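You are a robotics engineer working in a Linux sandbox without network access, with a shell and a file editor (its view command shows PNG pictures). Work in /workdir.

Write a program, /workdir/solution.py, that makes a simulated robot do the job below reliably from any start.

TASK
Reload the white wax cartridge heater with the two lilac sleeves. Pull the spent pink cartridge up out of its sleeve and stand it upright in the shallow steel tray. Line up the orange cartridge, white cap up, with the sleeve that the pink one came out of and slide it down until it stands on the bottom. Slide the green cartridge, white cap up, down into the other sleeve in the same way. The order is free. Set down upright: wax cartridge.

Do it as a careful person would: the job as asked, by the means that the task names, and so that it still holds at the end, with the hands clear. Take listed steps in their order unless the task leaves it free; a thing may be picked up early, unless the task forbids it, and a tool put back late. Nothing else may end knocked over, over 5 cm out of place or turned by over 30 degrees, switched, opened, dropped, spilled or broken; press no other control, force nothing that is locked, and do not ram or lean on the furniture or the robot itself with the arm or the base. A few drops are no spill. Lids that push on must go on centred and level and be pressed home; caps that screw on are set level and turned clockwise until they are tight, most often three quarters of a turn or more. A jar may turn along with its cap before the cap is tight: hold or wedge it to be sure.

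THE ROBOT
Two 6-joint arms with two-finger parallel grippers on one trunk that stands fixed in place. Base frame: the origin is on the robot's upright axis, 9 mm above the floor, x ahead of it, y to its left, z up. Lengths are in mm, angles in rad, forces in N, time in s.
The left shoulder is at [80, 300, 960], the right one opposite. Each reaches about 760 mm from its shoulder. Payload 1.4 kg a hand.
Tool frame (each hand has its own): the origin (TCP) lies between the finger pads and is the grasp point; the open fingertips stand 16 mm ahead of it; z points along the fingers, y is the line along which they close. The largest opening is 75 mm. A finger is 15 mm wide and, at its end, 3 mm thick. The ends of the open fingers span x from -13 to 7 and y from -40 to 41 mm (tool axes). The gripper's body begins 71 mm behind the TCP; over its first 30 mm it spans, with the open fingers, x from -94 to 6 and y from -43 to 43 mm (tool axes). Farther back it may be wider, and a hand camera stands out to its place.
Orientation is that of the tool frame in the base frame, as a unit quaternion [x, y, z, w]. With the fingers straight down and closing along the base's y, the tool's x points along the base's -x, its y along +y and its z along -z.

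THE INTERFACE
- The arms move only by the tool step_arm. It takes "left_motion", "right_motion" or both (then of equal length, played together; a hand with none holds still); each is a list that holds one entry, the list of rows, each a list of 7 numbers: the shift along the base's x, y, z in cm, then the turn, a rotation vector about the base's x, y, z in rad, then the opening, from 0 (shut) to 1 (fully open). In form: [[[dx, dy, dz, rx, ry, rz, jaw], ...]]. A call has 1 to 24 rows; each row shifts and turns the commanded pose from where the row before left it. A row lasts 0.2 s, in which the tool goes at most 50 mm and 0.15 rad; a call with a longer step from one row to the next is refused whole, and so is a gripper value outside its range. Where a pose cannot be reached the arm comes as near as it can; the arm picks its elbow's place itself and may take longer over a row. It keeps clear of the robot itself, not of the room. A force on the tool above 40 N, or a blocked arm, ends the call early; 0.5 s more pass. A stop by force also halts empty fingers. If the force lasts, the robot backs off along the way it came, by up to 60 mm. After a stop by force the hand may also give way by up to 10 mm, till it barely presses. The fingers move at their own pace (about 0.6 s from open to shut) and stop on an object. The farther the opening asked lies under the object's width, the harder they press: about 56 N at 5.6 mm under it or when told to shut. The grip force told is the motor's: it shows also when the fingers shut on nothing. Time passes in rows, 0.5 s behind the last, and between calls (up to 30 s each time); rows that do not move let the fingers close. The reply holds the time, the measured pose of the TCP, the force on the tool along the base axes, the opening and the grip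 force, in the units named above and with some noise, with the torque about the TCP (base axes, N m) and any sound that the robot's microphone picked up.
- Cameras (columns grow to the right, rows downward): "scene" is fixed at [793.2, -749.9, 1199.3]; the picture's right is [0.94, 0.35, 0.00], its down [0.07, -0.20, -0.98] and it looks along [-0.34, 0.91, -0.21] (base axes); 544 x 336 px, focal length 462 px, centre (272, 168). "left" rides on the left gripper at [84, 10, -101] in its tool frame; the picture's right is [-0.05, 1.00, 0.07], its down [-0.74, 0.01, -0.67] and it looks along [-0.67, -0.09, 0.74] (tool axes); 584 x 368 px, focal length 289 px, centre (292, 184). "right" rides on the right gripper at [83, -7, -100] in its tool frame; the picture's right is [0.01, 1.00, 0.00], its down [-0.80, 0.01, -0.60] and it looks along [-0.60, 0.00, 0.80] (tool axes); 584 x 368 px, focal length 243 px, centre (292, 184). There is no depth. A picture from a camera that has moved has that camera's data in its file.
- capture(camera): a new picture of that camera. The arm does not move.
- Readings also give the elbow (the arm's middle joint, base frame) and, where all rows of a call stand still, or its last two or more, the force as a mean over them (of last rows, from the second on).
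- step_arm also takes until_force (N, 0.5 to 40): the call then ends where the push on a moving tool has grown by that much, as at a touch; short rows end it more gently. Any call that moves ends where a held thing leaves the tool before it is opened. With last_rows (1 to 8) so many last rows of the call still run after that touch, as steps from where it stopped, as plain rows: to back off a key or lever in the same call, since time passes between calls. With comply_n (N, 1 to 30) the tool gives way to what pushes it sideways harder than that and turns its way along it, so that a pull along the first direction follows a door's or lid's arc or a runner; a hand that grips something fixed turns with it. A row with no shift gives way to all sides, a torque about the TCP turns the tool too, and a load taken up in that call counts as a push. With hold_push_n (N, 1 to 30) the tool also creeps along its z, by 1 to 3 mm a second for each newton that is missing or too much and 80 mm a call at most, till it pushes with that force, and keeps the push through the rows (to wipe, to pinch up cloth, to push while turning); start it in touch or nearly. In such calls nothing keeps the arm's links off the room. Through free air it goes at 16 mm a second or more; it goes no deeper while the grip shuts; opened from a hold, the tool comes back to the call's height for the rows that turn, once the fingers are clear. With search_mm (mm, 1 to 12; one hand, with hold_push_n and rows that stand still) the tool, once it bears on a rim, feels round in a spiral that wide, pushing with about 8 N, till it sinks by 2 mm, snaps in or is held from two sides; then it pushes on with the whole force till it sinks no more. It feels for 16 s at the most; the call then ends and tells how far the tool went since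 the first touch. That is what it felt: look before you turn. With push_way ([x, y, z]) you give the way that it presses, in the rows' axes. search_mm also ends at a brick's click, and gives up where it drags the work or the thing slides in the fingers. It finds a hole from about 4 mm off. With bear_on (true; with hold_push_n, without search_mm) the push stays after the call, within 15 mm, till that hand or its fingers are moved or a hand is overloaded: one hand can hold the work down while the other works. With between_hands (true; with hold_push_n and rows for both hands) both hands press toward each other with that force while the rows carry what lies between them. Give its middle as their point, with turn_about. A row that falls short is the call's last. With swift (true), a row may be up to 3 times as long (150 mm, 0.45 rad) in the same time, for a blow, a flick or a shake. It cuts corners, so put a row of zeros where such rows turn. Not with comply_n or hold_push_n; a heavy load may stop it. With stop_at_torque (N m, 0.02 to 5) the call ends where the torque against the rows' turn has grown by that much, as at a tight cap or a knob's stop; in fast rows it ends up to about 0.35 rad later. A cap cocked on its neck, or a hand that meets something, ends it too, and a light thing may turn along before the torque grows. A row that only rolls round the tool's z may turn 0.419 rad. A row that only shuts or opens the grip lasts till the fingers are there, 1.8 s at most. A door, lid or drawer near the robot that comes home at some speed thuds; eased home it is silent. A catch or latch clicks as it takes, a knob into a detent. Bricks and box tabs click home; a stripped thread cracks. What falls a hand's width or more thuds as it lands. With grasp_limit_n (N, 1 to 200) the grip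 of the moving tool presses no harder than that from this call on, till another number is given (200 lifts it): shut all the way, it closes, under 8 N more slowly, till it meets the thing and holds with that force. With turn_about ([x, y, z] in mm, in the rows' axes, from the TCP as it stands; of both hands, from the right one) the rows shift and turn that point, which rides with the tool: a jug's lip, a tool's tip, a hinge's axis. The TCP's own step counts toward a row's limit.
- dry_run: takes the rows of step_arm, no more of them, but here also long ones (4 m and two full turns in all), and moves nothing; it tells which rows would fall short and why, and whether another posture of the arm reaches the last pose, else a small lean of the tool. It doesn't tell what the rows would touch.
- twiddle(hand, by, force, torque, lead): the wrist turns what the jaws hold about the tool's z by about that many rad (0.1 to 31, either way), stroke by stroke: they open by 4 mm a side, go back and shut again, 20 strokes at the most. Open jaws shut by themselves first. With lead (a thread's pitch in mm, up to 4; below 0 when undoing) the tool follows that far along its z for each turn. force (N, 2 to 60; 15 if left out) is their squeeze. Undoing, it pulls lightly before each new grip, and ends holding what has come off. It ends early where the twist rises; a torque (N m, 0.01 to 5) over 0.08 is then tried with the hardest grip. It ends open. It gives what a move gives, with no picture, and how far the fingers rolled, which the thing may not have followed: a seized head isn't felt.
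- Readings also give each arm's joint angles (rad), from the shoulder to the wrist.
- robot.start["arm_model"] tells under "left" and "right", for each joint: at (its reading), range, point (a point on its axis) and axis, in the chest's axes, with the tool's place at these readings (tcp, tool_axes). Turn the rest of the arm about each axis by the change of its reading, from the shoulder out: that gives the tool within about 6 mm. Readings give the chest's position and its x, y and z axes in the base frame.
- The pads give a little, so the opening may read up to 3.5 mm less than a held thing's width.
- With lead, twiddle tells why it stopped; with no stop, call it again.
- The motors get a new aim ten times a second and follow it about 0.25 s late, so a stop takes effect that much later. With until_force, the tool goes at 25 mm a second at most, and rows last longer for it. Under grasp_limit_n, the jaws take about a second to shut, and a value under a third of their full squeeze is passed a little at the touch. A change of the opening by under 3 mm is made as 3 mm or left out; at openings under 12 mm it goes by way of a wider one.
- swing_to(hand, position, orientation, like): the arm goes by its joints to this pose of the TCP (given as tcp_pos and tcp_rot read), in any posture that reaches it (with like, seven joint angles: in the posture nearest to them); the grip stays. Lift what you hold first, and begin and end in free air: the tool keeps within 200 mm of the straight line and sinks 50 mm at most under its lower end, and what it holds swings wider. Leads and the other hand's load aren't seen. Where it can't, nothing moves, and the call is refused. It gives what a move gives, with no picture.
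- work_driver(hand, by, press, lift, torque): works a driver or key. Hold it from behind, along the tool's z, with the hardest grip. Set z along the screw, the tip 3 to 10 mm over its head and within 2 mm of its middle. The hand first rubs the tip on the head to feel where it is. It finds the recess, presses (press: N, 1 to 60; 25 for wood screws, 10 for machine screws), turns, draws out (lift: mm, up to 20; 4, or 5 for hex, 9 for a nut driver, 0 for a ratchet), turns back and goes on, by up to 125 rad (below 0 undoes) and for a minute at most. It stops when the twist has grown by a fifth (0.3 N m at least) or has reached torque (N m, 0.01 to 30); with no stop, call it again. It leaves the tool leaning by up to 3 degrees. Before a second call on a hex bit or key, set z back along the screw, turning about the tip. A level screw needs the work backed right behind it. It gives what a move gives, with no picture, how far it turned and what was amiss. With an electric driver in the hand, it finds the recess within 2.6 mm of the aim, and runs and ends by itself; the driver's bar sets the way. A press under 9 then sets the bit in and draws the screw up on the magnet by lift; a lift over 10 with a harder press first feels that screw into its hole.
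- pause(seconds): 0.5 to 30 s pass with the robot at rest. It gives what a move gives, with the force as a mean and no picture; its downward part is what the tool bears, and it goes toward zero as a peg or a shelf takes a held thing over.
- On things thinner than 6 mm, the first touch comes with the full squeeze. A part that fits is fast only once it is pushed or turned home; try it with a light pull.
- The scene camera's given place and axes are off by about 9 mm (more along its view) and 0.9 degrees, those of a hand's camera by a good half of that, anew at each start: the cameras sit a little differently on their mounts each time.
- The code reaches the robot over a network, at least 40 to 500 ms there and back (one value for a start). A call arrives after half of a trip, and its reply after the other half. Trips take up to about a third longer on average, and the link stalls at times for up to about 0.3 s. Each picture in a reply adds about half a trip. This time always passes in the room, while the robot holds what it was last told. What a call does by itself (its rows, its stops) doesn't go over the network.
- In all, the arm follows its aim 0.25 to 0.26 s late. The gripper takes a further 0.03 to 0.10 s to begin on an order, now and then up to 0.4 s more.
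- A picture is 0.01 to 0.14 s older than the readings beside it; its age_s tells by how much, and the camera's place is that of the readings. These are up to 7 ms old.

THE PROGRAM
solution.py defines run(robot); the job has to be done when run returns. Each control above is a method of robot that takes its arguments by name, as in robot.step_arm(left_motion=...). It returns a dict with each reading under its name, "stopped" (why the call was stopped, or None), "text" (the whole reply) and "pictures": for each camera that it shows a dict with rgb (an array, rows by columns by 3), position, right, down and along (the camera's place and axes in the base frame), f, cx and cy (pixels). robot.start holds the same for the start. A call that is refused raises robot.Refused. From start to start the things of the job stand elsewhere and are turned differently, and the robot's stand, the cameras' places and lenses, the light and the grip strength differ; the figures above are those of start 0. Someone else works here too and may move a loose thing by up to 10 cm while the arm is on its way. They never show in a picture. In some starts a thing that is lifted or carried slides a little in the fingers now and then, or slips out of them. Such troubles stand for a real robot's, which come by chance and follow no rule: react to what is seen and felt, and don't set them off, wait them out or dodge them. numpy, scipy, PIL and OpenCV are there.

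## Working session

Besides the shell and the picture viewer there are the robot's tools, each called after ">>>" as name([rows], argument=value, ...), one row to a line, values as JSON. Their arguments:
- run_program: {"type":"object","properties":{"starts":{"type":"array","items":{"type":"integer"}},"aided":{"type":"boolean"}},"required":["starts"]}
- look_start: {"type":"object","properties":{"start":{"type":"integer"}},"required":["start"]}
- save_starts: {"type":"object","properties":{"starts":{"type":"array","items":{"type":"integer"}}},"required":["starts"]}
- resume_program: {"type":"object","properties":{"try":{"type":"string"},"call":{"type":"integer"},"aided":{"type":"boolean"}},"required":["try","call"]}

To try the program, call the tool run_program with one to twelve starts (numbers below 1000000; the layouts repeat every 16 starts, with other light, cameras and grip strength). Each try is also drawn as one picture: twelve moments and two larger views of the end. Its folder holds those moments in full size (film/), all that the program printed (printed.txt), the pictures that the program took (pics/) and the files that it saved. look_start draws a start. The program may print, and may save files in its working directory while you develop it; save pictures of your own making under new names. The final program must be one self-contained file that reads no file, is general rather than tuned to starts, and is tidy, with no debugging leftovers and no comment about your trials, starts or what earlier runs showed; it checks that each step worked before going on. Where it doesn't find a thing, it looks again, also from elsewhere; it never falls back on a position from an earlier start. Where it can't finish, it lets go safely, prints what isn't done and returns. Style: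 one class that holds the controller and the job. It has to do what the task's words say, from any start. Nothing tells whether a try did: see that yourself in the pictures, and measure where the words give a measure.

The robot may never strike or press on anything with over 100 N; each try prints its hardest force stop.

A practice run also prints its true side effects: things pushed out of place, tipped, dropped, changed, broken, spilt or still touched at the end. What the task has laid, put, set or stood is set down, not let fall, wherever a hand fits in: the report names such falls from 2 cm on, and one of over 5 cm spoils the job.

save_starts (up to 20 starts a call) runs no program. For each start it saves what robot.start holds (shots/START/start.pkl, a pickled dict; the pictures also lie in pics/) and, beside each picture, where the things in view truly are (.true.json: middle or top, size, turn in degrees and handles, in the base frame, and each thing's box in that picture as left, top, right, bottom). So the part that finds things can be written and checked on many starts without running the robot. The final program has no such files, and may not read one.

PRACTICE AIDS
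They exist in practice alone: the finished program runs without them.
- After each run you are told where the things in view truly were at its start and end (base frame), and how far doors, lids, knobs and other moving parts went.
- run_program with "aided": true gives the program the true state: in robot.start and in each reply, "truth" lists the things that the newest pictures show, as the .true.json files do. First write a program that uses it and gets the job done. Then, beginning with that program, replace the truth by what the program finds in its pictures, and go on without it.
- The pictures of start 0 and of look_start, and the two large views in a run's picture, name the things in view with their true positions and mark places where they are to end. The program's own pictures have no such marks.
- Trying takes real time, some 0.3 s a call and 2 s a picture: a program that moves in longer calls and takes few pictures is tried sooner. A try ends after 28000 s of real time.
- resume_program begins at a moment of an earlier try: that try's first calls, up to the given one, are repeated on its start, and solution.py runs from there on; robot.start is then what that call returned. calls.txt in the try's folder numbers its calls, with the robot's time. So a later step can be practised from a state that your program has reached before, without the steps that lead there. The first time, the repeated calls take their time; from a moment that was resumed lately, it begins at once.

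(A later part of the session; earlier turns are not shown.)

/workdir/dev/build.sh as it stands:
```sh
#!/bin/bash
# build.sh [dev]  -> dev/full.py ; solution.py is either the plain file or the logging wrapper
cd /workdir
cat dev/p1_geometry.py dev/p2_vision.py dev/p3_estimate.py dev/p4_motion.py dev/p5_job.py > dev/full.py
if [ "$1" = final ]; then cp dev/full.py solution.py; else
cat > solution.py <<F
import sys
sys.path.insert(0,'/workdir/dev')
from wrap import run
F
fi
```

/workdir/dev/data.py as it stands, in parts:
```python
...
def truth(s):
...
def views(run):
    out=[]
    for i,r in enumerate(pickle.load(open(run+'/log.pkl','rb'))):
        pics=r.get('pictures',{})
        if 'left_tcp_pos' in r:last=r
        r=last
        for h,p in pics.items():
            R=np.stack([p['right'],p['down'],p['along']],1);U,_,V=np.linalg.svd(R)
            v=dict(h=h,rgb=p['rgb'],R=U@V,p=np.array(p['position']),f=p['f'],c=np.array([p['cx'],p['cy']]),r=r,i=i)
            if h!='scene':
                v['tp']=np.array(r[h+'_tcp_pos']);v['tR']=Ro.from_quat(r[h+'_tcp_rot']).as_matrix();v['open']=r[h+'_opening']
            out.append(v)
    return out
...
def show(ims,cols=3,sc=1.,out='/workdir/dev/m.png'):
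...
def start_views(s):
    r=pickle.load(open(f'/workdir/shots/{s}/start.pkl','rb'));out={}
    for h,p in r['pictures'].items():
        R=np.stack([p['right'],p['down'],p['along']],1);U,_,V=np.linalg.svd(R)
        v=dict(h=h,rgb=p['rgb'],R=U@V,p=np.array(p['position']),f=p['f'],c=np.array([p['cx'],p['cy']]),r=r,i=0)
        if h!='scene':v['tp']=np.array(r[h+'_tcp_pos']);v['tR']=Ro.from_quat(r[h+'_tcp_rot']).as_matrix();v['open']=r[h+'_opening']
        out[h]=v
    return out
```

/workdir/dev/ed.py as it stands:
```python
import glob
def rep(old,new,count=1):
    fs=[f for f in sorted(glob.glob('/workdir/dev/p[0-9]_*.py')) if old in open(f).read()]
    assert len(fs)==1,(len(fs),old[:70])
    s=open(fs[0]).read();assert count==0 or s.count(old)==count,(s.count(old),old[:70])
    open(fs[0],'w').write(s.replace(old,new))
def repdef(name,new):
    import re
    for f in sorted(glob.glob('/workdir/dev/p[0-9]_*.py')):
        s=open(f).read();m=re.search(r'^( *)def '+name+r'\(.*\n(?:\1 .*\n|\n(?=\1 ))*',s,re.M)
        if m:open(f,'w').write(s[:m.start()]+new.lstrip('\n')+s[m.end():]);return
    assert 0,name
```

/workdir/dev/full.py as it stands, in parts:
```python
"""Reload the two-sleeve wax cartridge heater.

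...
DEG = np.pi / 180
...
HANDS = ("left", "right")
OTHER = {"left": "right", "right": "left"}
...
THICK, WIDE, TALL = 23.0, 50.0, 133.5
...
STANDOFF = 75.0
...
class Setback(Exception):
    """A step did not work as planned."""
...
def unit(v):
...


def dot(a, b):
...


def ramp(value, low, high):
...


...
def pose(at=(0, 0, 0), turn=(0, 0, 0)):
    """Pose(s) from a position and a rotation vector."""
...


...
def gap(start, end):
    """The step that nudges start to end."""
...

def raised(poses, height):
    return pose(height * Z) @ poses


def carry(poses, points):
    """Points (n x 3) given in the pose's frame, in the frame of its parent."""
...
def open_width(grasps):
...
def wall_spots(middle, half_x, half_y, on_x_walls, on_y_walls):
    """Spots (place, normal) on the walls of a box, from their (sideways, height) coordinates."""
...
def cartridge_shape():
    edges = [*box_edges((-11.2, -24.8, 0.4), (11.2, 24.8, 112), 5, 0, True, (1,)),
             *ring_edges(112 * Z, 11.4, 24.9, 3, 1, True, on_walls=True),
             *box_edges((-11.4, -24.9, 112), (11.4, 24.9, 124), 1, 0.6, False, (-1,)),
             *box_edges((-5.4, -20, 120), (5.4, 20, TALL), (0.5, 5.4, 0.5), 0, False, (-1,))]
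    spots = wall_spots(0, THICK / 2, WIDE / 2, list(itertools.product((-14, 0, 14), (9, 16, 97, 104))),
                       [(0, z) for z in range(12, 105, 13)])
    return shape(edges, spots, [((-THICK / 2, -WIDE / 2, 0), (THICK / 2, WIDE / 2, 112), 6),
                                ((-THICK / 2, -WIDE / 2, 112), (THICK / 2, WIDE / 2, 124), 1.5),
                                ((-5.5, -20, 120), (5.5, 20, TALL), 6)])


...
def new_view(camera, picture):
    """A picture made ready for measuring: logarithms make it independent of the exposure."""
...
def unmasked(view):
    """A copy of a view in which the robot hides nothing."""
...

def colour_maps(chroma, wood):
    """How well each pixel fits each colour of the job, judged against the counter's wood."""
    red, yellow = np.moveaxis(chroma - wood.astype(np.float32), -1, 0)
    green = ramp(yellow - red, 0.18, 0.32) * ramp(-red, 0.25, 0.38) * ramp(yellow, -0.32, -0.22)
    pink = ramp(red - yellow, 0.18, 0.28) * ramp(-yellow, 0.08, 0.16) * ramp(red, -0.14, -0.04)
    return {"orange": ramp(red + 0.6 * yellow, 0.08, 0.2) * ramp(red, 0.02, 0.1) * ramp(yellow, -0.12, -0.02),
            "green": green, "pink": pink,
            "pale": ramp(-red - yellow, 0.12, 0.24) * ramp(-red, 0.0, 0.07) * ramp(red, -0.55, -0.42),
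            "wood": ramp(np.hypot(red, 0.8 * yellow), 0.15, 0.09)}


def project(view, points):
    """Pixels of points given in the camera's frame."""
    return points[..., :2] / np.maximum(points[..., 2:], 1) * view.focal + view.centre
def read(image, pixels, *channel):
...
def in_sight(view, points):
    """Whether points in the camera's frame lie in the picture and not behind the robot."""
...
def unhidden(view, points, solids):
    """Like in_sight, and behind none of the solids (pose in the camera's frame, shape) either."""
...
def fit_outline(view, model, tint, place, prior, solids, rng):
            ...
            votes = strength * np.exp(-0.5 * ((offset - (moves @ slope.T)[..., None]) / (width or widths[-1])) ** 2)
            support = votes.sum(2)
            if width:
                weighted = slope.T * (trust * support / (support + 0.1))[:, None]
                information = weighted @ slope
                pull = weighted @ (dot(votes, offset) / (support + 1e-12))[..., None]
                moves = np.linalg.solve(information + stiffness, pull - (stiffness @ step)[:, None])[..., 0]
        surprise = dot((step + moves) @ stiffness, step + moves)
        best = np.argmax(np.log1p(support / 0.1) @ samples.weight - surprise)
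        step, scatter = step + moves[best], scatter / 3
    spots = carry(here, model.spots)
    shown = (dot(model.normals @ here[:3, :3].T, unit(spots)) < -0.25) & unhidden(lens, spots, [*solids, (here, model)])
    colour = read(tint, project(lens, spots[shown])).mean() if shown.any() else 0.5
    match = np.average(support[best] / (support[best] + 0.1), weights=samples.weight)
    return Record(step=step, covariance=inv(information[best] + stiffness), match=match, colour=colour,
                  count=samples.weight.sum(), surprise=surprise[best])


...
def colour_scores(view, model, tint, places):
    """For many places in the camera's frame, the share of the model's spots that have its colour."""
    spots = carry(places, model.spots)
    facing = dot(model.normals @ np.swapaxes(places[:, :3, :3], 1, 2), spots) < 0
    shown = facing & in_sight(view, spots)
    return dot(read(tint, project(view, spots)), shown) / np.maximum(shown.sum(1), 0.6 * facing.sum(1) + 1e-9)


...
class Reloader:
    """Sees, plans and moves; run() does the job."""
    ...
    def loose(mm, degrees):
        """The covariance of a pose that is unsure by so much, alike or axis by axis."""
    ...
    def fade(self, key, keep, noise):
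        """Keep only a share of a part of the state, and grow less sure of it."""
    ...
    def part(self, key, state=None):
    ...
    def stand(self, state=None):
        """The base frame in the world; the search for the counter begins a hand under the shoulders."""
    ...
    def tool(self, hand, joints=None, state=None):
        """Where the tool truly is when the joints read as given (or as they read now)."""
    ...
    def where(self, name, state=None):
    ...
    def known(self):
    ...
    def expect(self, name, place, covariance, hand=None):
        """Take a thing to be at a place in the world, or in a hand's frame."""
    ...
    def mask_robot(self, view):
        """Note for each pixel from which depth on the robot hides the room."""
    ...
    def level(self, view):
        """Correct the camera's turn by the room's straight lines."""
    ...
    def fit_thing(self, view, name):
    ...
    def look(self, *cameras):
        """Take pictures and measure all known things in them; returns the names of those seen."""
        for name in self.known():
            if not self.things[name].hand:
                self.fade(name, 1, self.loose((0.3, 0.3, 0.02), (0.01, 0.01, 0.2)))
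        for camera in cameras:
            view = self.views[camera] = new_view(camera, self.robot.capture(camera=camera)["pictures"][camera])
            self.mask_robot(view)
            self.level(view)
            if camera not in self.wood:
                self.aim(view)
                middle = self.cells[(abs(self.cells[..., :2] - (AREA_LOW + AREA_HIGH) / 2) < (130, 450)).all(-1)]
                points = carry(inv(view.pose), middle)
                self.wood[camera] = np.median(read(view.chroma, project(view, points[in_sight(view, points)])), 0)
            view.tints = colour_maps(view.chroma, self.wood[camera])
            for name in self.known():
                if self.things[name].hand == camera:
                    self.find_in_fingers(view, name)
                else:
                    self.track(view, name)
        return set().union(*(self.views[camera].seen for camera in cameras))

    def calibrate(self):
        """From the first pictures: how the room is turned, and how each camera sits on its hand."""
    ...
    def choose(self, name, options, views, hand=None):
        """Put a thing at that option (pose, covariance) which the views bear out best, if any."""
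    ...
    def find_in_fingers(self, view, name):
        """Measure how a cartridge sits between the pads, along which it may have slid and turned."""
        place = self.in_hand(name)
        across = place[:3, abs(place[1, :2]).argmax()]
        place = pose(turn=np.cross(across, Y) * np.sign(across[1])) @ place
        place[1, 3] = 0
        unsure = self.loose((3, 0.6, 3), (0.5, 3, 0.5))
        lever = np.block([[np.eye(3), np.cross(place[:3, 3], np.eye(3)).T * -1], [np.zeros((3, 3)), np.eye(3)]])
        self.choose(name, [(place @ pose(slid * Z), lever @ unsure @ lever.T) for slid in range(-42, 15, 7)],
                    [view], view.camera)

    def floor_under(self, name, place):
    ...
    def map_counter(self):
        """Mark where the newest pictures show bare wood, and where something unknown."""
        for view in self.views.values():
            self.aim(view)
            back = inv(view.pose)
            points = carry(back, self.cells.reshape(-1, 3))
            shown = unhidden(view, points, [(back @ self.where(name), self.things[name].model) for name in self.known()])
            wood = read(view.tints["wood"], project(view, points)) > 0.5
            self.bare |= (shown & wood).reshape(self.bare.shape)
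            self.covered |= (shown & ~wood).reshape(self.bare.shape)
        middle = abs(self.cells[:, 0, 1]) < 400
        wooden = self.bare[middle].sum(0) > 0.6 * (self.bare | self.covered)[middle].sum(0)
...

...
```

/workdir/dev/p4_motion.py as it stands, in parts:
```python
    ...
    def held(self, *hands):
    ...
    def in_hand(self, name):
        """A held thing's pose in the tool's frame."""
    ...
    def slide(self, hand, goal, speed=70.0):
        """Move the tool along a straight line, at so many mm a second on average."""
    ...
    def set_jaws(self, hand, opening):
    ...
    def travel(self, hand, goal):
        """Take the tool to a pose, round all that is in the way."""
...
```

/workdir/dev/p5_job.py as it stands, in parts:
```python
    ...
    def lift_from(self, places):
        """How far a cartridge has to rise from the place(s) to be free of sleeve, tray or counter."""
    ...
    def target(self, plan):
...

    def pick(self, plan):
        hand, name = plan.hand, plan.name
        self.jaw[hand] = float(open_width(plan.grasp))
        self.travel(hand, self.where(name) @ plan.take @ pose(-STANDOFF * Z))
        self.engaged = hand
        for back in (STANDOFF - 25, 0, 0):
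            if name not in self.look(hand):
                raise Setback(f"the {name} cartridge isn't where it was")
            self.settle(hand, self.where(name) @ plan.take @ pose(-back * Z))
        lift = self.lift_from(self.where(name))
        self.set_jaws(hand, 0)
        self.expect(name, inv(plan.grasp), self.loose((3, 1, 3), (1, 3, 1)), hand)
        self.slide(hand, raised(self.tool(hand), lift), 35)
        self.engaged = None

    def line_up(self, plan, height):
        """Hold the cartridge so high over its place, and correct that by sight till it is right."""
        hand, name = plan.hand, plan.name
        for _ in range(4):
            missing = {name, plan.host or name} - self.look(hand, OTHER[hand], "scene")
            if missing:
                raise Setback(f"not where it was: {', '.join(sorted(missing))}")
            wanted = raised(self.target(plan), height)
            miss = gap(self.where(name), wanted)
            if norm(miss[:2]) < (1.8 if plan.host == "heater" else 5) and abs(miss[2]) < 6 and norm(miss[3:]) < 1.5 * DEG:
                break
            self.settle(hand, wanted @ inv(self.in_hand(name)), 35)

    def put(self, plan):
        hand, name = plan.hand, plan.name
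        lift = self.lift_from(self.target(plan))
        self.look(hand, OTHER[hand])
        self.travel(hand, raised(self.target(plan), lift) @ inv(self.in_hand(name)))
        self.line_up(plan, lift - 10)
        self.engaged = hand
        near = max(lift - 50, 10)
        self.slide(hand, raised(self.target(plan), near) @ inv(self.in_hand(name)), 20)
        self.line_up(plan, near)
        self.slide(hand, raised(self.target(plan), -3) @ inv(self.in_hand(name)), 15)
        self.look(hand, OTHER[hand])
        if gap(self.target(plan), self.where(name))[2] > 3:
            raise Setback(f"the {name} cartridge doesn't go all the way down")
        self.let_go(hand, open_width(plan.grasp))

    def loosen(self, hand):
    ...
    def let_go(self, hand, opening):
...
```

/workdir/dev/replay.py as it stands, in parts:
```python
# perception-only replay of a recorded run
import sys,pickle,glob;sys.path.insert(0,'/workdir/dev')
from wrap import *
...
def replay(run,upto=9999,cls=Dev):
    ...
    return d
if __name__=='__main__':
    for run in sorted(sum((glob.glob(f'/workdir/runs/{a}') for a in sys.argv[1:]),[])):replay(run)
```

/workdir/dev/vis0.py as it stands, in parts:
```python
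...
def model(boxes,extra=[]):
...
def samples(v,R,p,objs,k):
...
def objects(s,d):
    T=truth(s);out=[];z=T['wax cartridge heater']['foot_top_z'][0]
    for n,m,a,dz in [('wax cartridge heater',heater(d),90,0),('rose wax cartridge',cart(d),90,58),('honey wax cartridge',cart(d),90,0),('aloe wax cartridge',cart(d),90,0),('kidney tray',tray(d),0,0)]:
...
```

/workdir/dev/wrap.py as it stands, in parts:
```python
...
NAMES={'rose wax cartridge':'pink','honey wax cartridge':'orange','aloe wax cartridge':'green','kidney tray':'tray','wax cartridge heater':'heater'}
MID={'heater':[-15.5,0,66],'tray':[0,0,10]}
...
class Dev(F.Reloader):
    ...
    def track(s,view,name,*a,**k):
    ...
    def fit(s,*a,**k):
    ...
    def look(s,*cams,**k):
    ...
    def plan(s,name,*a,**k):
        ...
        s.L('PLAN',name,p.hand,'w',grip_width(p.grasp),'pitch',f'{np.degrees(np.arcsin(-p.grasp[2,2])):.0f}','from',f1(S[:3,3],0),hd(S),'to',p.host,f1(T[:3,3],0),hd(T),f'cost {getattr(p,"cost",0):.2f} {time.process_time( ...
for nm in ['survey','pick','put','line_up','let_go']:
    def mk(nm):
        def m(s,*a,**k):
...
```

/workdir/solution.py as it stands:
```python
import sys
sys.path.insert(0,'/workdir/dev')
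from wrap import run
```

```bash
cd /workdir && python3 - <<'E'
import sys;sys.path.insert(0,'/workdir/dev')
from ed import *
repdef("shape",'''
def shape(edges, spots=(), boxes=(), plain_spots=(), roughness=0.3):
    """A thing's model: edges, spots with and without its colour, and boxes (low, high, rounding)."""
    fields = ("start", "end", "first", "second", "radius", "crease", "tinted")
    spots, plain_spots = list(spots), list(plain_spots)
    both = np.array(spots + plain_spots, float).reshape(-1, 2, 3)
    return Record(**{name: np.array(column, float) for name, column in zip(fields, zip(*edges))},
                  spots=both[:, 0], normals=both[:, 1], plain=np.arange(len(both)) >= len(spots), roughness=roughness,
                  boxes=[(np.array(low, float), np.array(high, float), r) for low, high, r in boxes])
''')
rep("""((-5.5, -20, 120), (5.5, 20, TALL), 6)])""","""((-5.5, -20, 120), (5.5, 20, TALL), 6)], cap)""")
rep("""    return shape(edges, spots, [((-THICK""","""    cap = wall_spots(0, THICK / 2, WIDE / 2, list(itertools.product((-14, 0, 14), (116, 120))),
                     list(itertools.product((-4, 4), (116, 120))))
    return shape(edges, spots, [((-THICK""")
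rep("colour = read(tint, project(lens, spots[shown])).mean() if shown.any() else 0.5","colour = abs(read(tint, project(lens, spots)) - model.plain)[shown].mean() if shown.any() else 0.5")
rep("    facing = dot(model.normals @ np.swapaxes(places[:, :3, :3], 1, 2), spots) < 0\n","    facing = (dot(model.normals @ np.swapaxes(places[:, :3, :3], 1, 2), spots) < 0) & ~model.plain\n")
rep("best = np.argmax(np.log1p(support / 0.1) @ samples.weight - surprise)","best = np.argmax(np.log1p(support / 0.1) @ samples.weight - 1.5 * surprise)")
rep("""            for name in self.known():
                if self.things[name].hand == camera:
                    self.find_in_fingers(view, name)
                else:
                    self.track(view, name)
""","""            for name in self.held(camera):
                self.find_in_fingers(view, name)
            fits = {name: self.fit_thing(view, name) for name in self.known() if name not in self.held(camera)}
            for _, name in sorted((-fit.match, name) for name, fit in fits.items() if fit):
                self.track(view, name)
""")
rep("""        lever = np.block([[np.eye(3), np.cross(place[:3, 3], np.eye(3)).T * -1], [np.zeros((3, 3)), np.eye(3)]])
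        self.choose(name, [(place @ pose(slid * Z), lever @ unsure @ lever.T) for slid in range(-42, 15, 7)],
                    [view], view.camera)
""","""        lever = np.eye(6)
        lever[:3, 3:] = np.cross(place[:3, 3], np.eye(3))
        self.choose(name, [(place @ pose(slid * Z), lever @ unsure @ lever.T) for slid in range(-42, 15, 7)],
                    [view], view.camera)
""")
repdef("pick",'''
    def pick(self, plan):
        hand, name = plan.hand, plan.name
        self.jaw[hand] = float(open_width(plan.grasp))
        self.travel(hand, self.where(name) @ plan.take @ pose(-STANDOFF * Z))
        self.engaged = hand
        for back in (STANDOFF - 25, 0, 0):
            self.fade(name, 1, self.loose((3, 3, 0), (0, 0, 6)))
            if name not in self.look(hand):
                raise Setback(f"the {name} cartridge isn't where it was")
            self.settle(hand, self.where(name) @ plan.take @ pose(-back * Z))
        lifted = raised(self.tool(hand), self.lift_from(self.where(name)))
        self.set_jaws(hand, 0)
        self.expect(name, inv(plan.grasp), self.loose((3, 1, 3), (1, 3, 1)), hand)
        self.settle(hand, lifted, 35, slack=2)
        self.engaged = None
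''')
repdef("settle",'''
    def settle(self, hand, goal, speed=70.0, slack=1):
        """Slide to a pose and make up for what the soft joints fall short."""
        for _ in range(3):
            if near(self.tool(hand), goal, slack):
                break
            self.slide(hand, goal, speed)
''')
rep('''def raised(''','''def near(place, goal, slack):
    """Whether a pose is at its goal, within slack times what the joints can hit."""
    miss = gap(place, goal) / slack
    return norm(miss[:2]) < 1.2 and abs(miss[2]) < 3.5 and norm(miss[3:]) < 0.9 * DEG


def raised(''')
repdef("line_up",'''
    def line_up(self, plan, height):
        """Hold the cartridge so high over its place, and correct that by sight till it is right."""
        hand, name = plan.hand, plan.name
        for _ in range(4):
            missing = {name, plan.host or name} - self.look(hand, OTHER[hand], "scene")
            if missing:
                raise Setback(f"not where it was: {', '.join(sorted(missing))}")
            wanted = raised(self.target(plan), height)
            if near(self.where(name), wanted, 1.6 if plan.host == "heater" else 2):
                break
            self.settle(hand, wanted @ inv(self.in_hand(name)), 35)

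    def touch_down(self, plan):
        """Lower the cartridge by small steps till it is seen to be down and sinks no more."""
        hand, name = plan.hand, plan.name
        stalled, height = 0, gap(self.target(plan), self.where(name))[2]
        while stalled < np.interp(height, (-1, 2, 6), (3, 8, 20)):
            aim = max(height - max(height / 2, 4), -8)
            self.slide(hand, raised(self.target(plan), aim) @ inv(self.in_hand(name)), 18)
            if name not in self.look(hand):
                raise Setback(f"the {name} cartridge isn't properly between the fingers")
            height = gap(self.target(plan), self.where(name))[2]
            stalled = max(stalled + height - aim, 0) if height < 12 or height - aim > 8 else 0
            if height < -5:
                break
        if height > 5:
            raise Setback(f"the {name} cartridge doesn't go all the way down")
''')
repdef("put",'''
    def put(self, plan):
        hand, name = plan.hand, plan.name
        lift = self.lift_from(self.target(plan))
        self.look(hand, OTHER[hand])
        self.travel(hand, raised(self.target(plan), lift) @ inv(self.in_hand(name)))
        self.line_up(plan, lift - 10)
        self.engaged = hand
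        low = max(lift - 50, 12)
        self.slide(hand, raised(self.target(plan), low) @ inv(self.in_hand(name)), 20)
        self.line_up(plan, low + 2)
        self.touch_down(plan)
        self.let_go(hand, open_width(plan.grasp))
''')
E
sed -i "s/'line_up','let_go'\]/'line_up','let_go','touch_down']/" dev/wrap.py
cat > dev/acc.py <<'E'
# accuracy of held things relative to the heater/tray, from dbg files
import sys,re,glob,numpy as np
for d in sorted(sum((glob.glob(a) for a in sys.argv[1:]),[])):
    R=[];miss={};tot={}
    for l in open(d+'/dbg.txt'):
        if ' look ' in l:
            for n,sg in re.findall(r'(\w+)([+-])m',l):
                k=n[0]+('s' if re.search(r'\ds:',l) else 'h');tot[k]=tot.get(k,0)+1;miss[k]=miss.get(k,0)+(sg=='-')
        if ' err ' in l:
            E={m[0]:np.array([*map(float,m[1].split()),float(m[2]),float(m[3])-float(m[4])]) for m in re.findall(r'(\w+)\[([^]]*)\]y(-?\d+)t(\d+)/(\d+)',l)}
            ref=E.get('heater')
            if ref is None:continue
            for n,e in E.items():
                e=e-np.r_[ref[:4],0];R.append((max(abs(e[:3]).max(),abs(e[3:]).max()),l.split()[0],n[0],e))
    R.sort(key=lambda r:-r[0]);seen=set();o=[]
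    for r in R:
        if r[2] not in seen and r[0]>3:seen.add(r[2]);o.append(f'{r[1]}{r[2]}{r[3].astype(int)}'.replace('  ',' '))
    print(d.split('/')[-1],f'n>3:{sum(r[0]>3 for r in R)}/{len(R)}',*o,'| miss',' '.join(f'{k}{miss[k]}/{tot[k]}' for k in sorted(tot) if miss[k]>.15*tot[k]))
E
dev/build.sh; (python3 dev/replay.py 007_start5 007_start2 & python3 dev/replay.py 007_start0 007_start1; wait); python3 dev/acc.py 'runs/007*'; python3 dev/acc.py '/tmp/r/007*'
```

```text
007_start0 n>3:8/280 7o[ 4 -2 1 1 0] | miss hh13/70
007_start1 n>3:32/342 12g[ 4 2 0 12 0] | miss gh13/63 gs11/26 hs32/32 ps32/32 ts32/32
007_start2 n>3:0/185 | miss gh12/36 hs12/12 ph12/36 ps12/12 ts12/12
007_start5 n>3:8/320 154o[ 2  3 -21 -1  0] 64g[ 1  1 -14  0  1] | miss 
007_start0 n>3:9/280 7o[ 4 -2 1 1 0] | miss hh12/69
007_start1 n>3:1/342 144g[ 4 -3 -1 0 -3] | miss gs4/26 hs32/32 ps24/32 ts32/32
007_start2 n>3:0/185 | miss hs12/12 ts12/12
007_start5 n>3:8/320 197o[ 5 5 -1 -1 1] 76g[-3 -4 -1 -1 0] | miss 
```

```bash
cd /workdir && cat > dev/tint.py <<'E'
import sys;sys.path.insert(0,'/workdir/dev')
from replay import *
from data import show
ims=[]
for a in sys.argv[1:]:
    run,upto,*cams=a.split(':');d=replay('/workdir/runs/'+run,int(upto)+1)
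    for c,v in d.views.items():
        if cams and c[0] not in cams[0]:continue
        t=v.tints;im=sum(t[k][...,None]*np.array(col) for k,col in dict(orange=(255,140,0),green=(0,255,0),pink=(255,0,120),pale=(0,60,160),wood=(60,50,30)).items())
        ims+=[x[::-1,::-1] if c!='scene' else x for x in (v.rgb,np.clip(im,0,255).astype(np.uint8))];print(run,c,d.wood[c])
show(ims,4,.7)
E
python3 dev/tint.py 007_start1:12 007_start2:12
```

```text
007_start1 scene [0.18232949 0.15007588]
007_start1 left [0.2871649  0.31734735]
007_start1 right [0.29914674 0.4520892 ]
007_start2 scene [0.21547511 0.22721282]
007_start2 left [0.23311661 0.40233836]
007_start2 right [0.3191744  0.43737727]
```

View /workdir/dev/m.png

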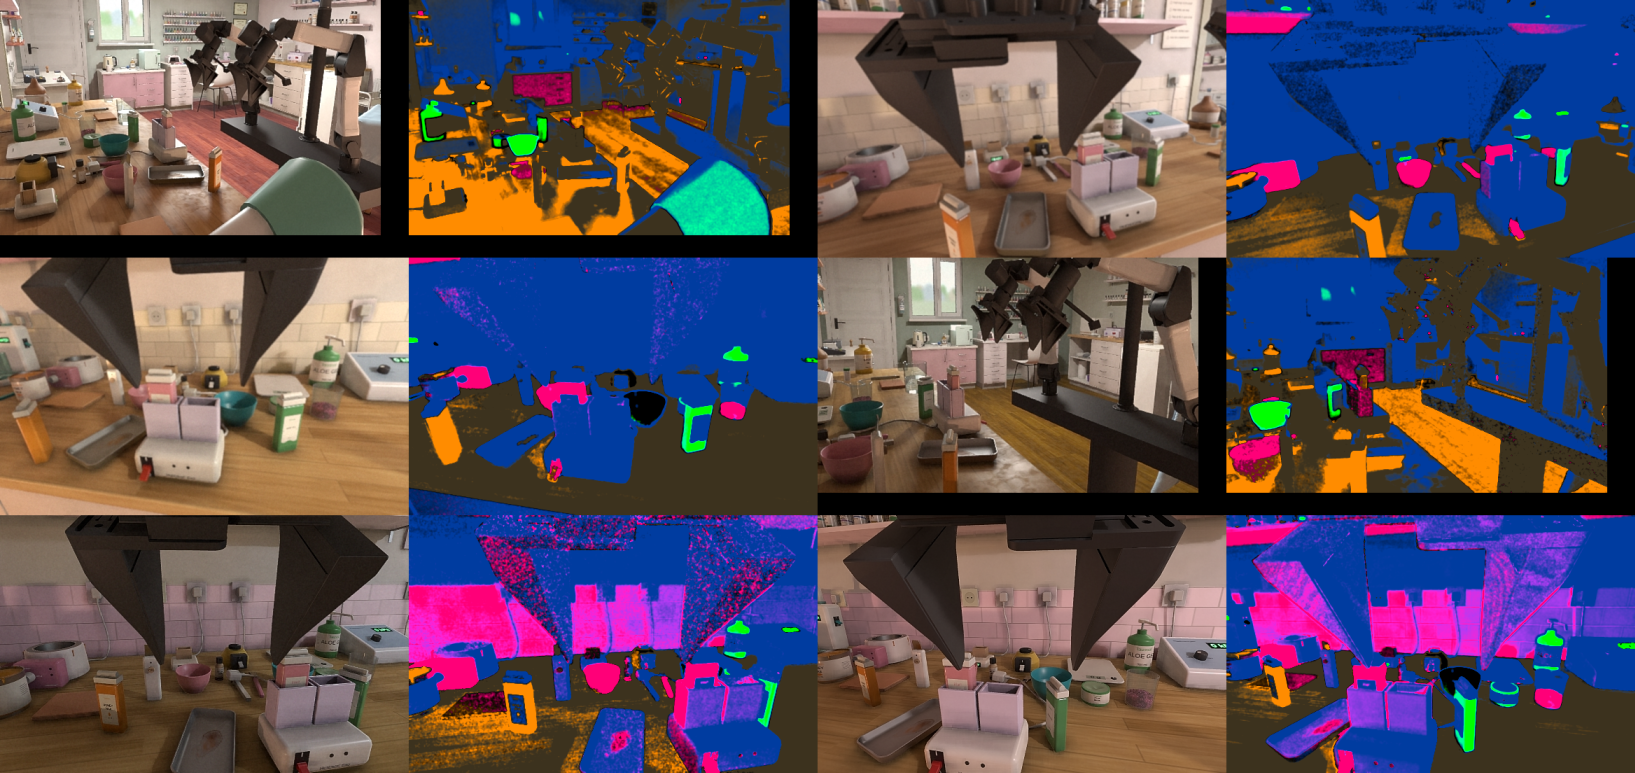

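```bash
cd /workdir && cat > dev/col.py <<'E'
import sys;sys.path.insert(0,'/workdir/dev')
from replay import *
from data import truth
import matplotlib;matplotlib.use('Agg');import matplotlib.pyplot as plt
def sample(d,v,names):
    d.aim(v);back=inv(v.pose);out={}
    mid=d.cells[(abs(d.cells[...,:2]-(AREA_LOW+AREA_HIGH)/2)<(130,450)).all(-1)];P=carry(back,mid)
    W=read(v.chroma,project(v,P[in_sight(v,P)]))
    for n in names:
        m=d.things[n].model;here=back@d.where(n);sp=carry(here,m.spots)
        sh=(dot(m.normals@here[:3,:3].T,unit(sp))<-.25)&unhidden(unmasked(v) if d.things[n].hand==v.camera else v,sp,[(back@d.where(o),d.things[o].model) for o in d.known()])
        c=read(v.chroma,project(v,sp))
        groups={n:sh&~m.plain,'cap':sh&m.plain} if n!='heater' else {'base':sh&(m.spots[:,2]<60),'sleeve':sh&(m.spots[:,2]>60)}
        for k,g in groups.items():
            if g.sum()>1:out.setdefault(k,[]).append(np.median(c[g],0))
    return W,out
def scene(s):
    class R:start=pickle.load(open(f'/workdir/shots/{s}/start.pkl','rb'))
    d=F.Reloader(R);d.calibrate();v=new_view('scene',R.start['pictures']['scene']);d.mask_robot(v);d.level(v)
    T=truth(s);d.part('stand')[1]=860-T['wax cartridge heater']['foot_top_z'][0];d.fade('stand',1,0);sl=d.slots['stand'];d.covariance[sl.start+1,sl.start+1]=25
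    for k,n in NAMES.items():
        if k in T:
            t=T[k];d.expect(n,d.stand()@pose(t['centre'],(t['yaw']+(0 if n=='tray' else 90))*DEG*Z)@pose(-np.array(MID.get(n,[0,0,66.8]))),d.loose(1,.5))
    v.tints={k:np.full(v.rgb.shape[:2],.9,np.float32) for k in('pale',*CARTRIDGES)}
    for n in ('heater','tray','green','orange'):
        if n in d.known():d.track(v,n)
    return sample(d,v,d.known())
COL=dict(orange='orange',green='g',pink='deeppink',cap='c',base='k',sleeve='mediumpurple',tray='gray')
if __name__=='__main__':
    D=[scene(s) for s in range(36)]
    fig,ax=plt.subplots(1,3,figsize=(18,6))
    for a,q in zip(ax,(None,50,80)):
        for W,o in D:
            w=np.percentile(W,q,axis=0) if q else 0
            if not q:a.plot(*np.percentile(W,80,axis=0),'x',c='brown')
            for k,c in o.items():a.plot(*(np.array(c)-w).T,'.',c=COL[k])
        a.grid();a.set_title(str(q))
    plt.tight_layout();plt.savefig('/workdir/dev/m.png',dpi=85)
E
python3 dev/col.py 2>&1 | tail -3
```

```text
    import matplotlib;matplotlib.use('Agg');import matplotlib.pyplot as plt
    ^^^^^^^^^^^^^^^^^
ModuleNotFoundError: No module named 'matplotlib'
```

```bash
cd /workdir && python3 - <<'E'
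p='/workdir/dev/col.py';s=open(p).read()
s=s.replace("import matplotlib;matplotlib.use('Agg');import matplotlib.pyplot as plt\n","")
s=s[:s.index("COL=")]+'''COL=dict(orange=(255,140,0),green=(0,160,0),pink=(255,0,120),cap=(0,200,200),base=(0,0,0),sleeve=(150,100,255),tray=(130,130,130))
def plot(D,q):
    im=np.full((560,560,3),255,np.uint8);px=lambda c:(int(320+c[0]*400),int(280-c[1]*400))
    for t in np.arange(-.8,.81,.1):
        g=(0,0,0) if abs(t)<.01 else (225,)*3
        cv2.line(im,px((t,-1)),px((t,1)),g);cv2.line(im,px((-1,t)),px((1,t)),g)
    for W,o in D:
        w=np.percentile(W,q,axis=0) if q else 0
        if not q:cv2.drawMarker(im,px(np.percentile(W,80,axis=0)),(120,60,0),1,6)
        for k,cs in o.items():
            for c in cs:cv2.circle(im,px(c-w),2,COL[k],-1)
    return im
if __name__=='__main__':
    from data import show
    D=[scene(s) for s in range(36)];H=[]
    class C(Dev):
        def draw(s,v):
            if v.camera!='scene' and v.seen:
                W,o=sample(s,v,v.seen);s.W=getattr(s,'W',{});H.append((s.W.setdefault(v.camera,W),o))
            return ''
    for r in sorted(sum((glob.glob(f'/workdir/runs/{a}') for a in sys.argv[1:]),[])):replay(r,130,C)
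    show([plot(X_,q) for X_ in(D,H) for q in(None,50,80)],3)
'''
open(p,'w').write(s)
E
python3 dev/col.py '007*' 2>&1 | tail -3
```

```text
(no output)
```

View /workdir/dev/m.png

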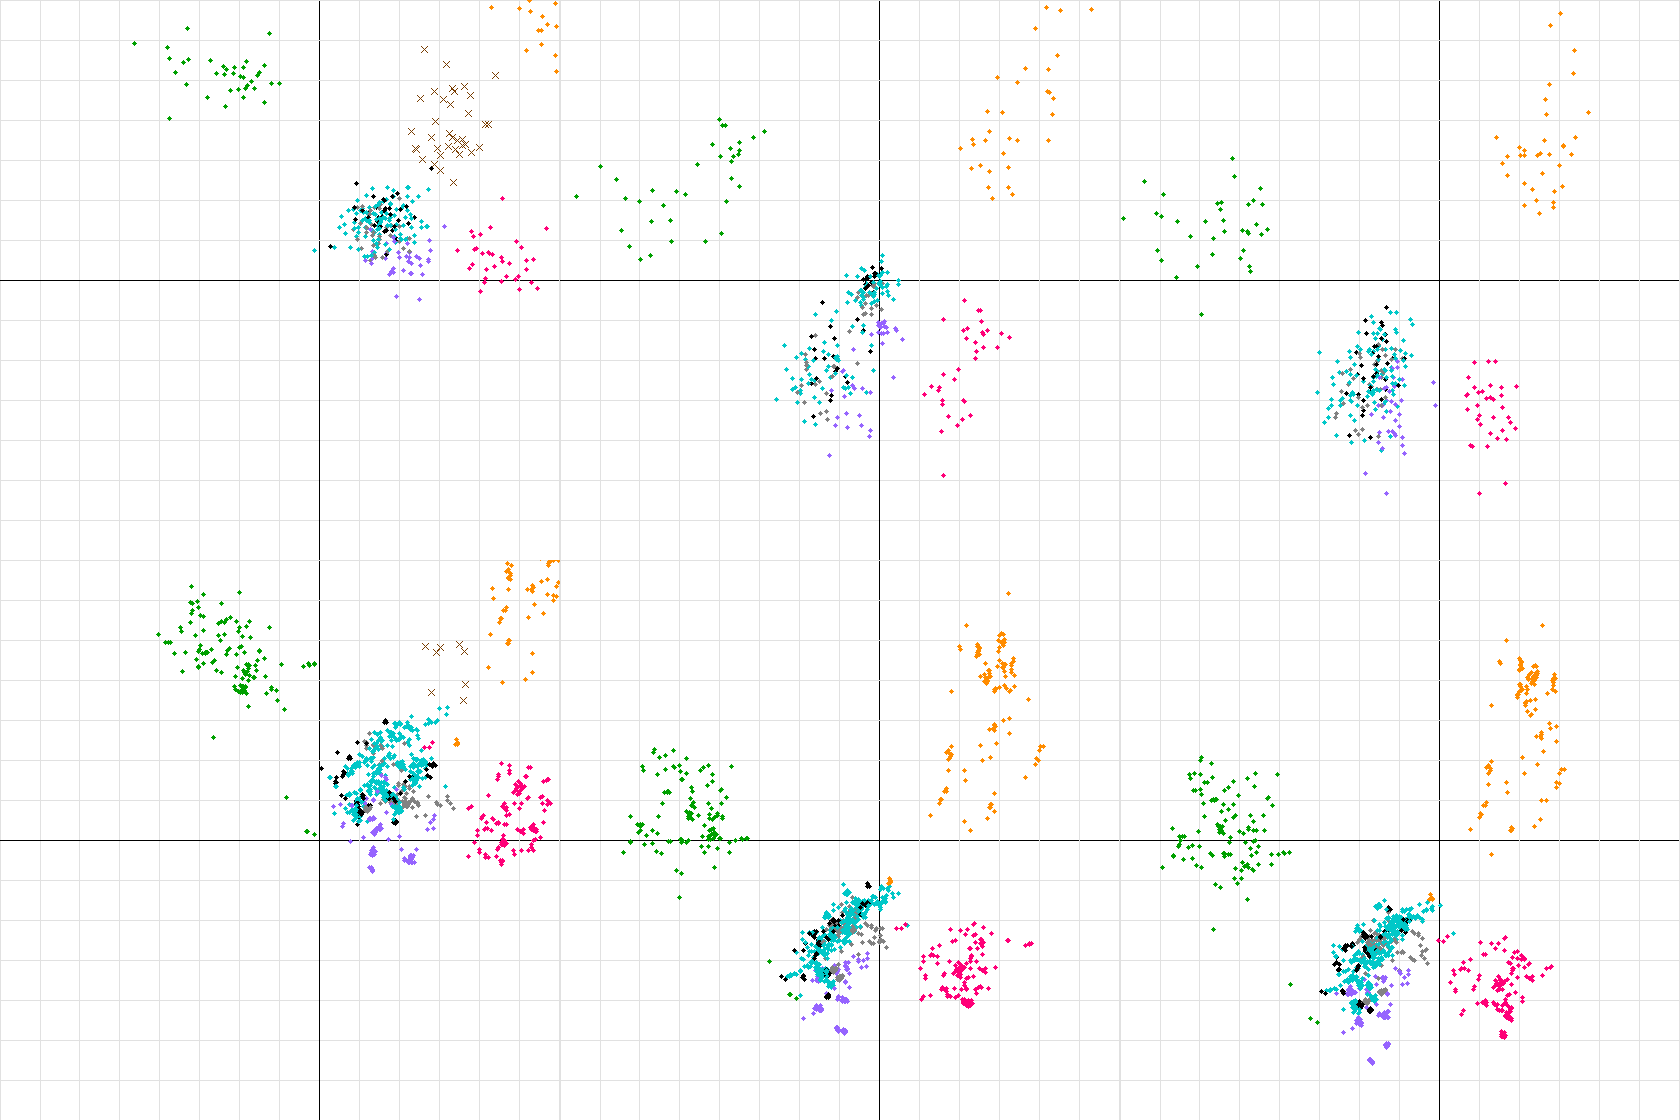

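```bash
cd /workdir && python3 - <<'E'
import sys;sys.path.insert(0,'/workdir/dev')
from ed import *
repdef("colour_maps",'''
def colour_maps(chroma, wood):
    """How well each pixel fits each colour of the job; the counter's wood tells of the colour cast."""
    white = 0.5 * wood + 0.01
    red, yellow = np.moveaxis((chroma - white).astype(np.float32), -1, 0)
    redder, yellower = np.moveaxis((chroma - wood).astype(np.float32), -1, 0)
    woody = (chroma - white) @ (wood - white) / max(dot(wood - white, wood - white), 0.04)
    return {"orange": ramp(redder + 0.6 * yellower, 0.05, 0.16) * ramp(redder, 0, 0.08) * ramp(yellower, -0.14, -0.04),
            "green": ramp(yellow - red, 0.25, 0.4) * ramp(-red, 0.08, 0.2) * ramp(yellow, 0, 0.1),
            "pink": ramp(red - 0.6 * yellow, 0.16, 0.26) * ramp(red, 0.1, 0.18) * ramp(yellow, 0.2, 0.1),
            "pale": ramp(woody, 0.75, 0.5) * ramp(abs(red), 0.24, 0.16) * ramp(yellow, 0.26, 0.18),
            "wood": ramp(np.hypot(redder + 0.02, 0.8 * yellower + 0.02), 0.16, 0.1) * ramp(woody, 0.45, 0.65)}
''')
rep("np.median(read(view.chroma, project(view, points[in_sight(view, points)])), 0)","np.percentile(read(view.chroma, project(view, points[in_sight(view, points)])), 80, 0)")
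rep('''        for view in self.views.values():
            self.aim(view)
            back = inv(view.pose)
''','''        for view in (self.views[hand] for hand in HANDS if hand in self.views):
            self.aim(view)
            back = inv(view.pose)
''')
rep("Mark where the newest pictures show bare wood","Mark where the hands' newest pictures show bare wood")
E
dev/build.sh
```

```text
(no output)
```

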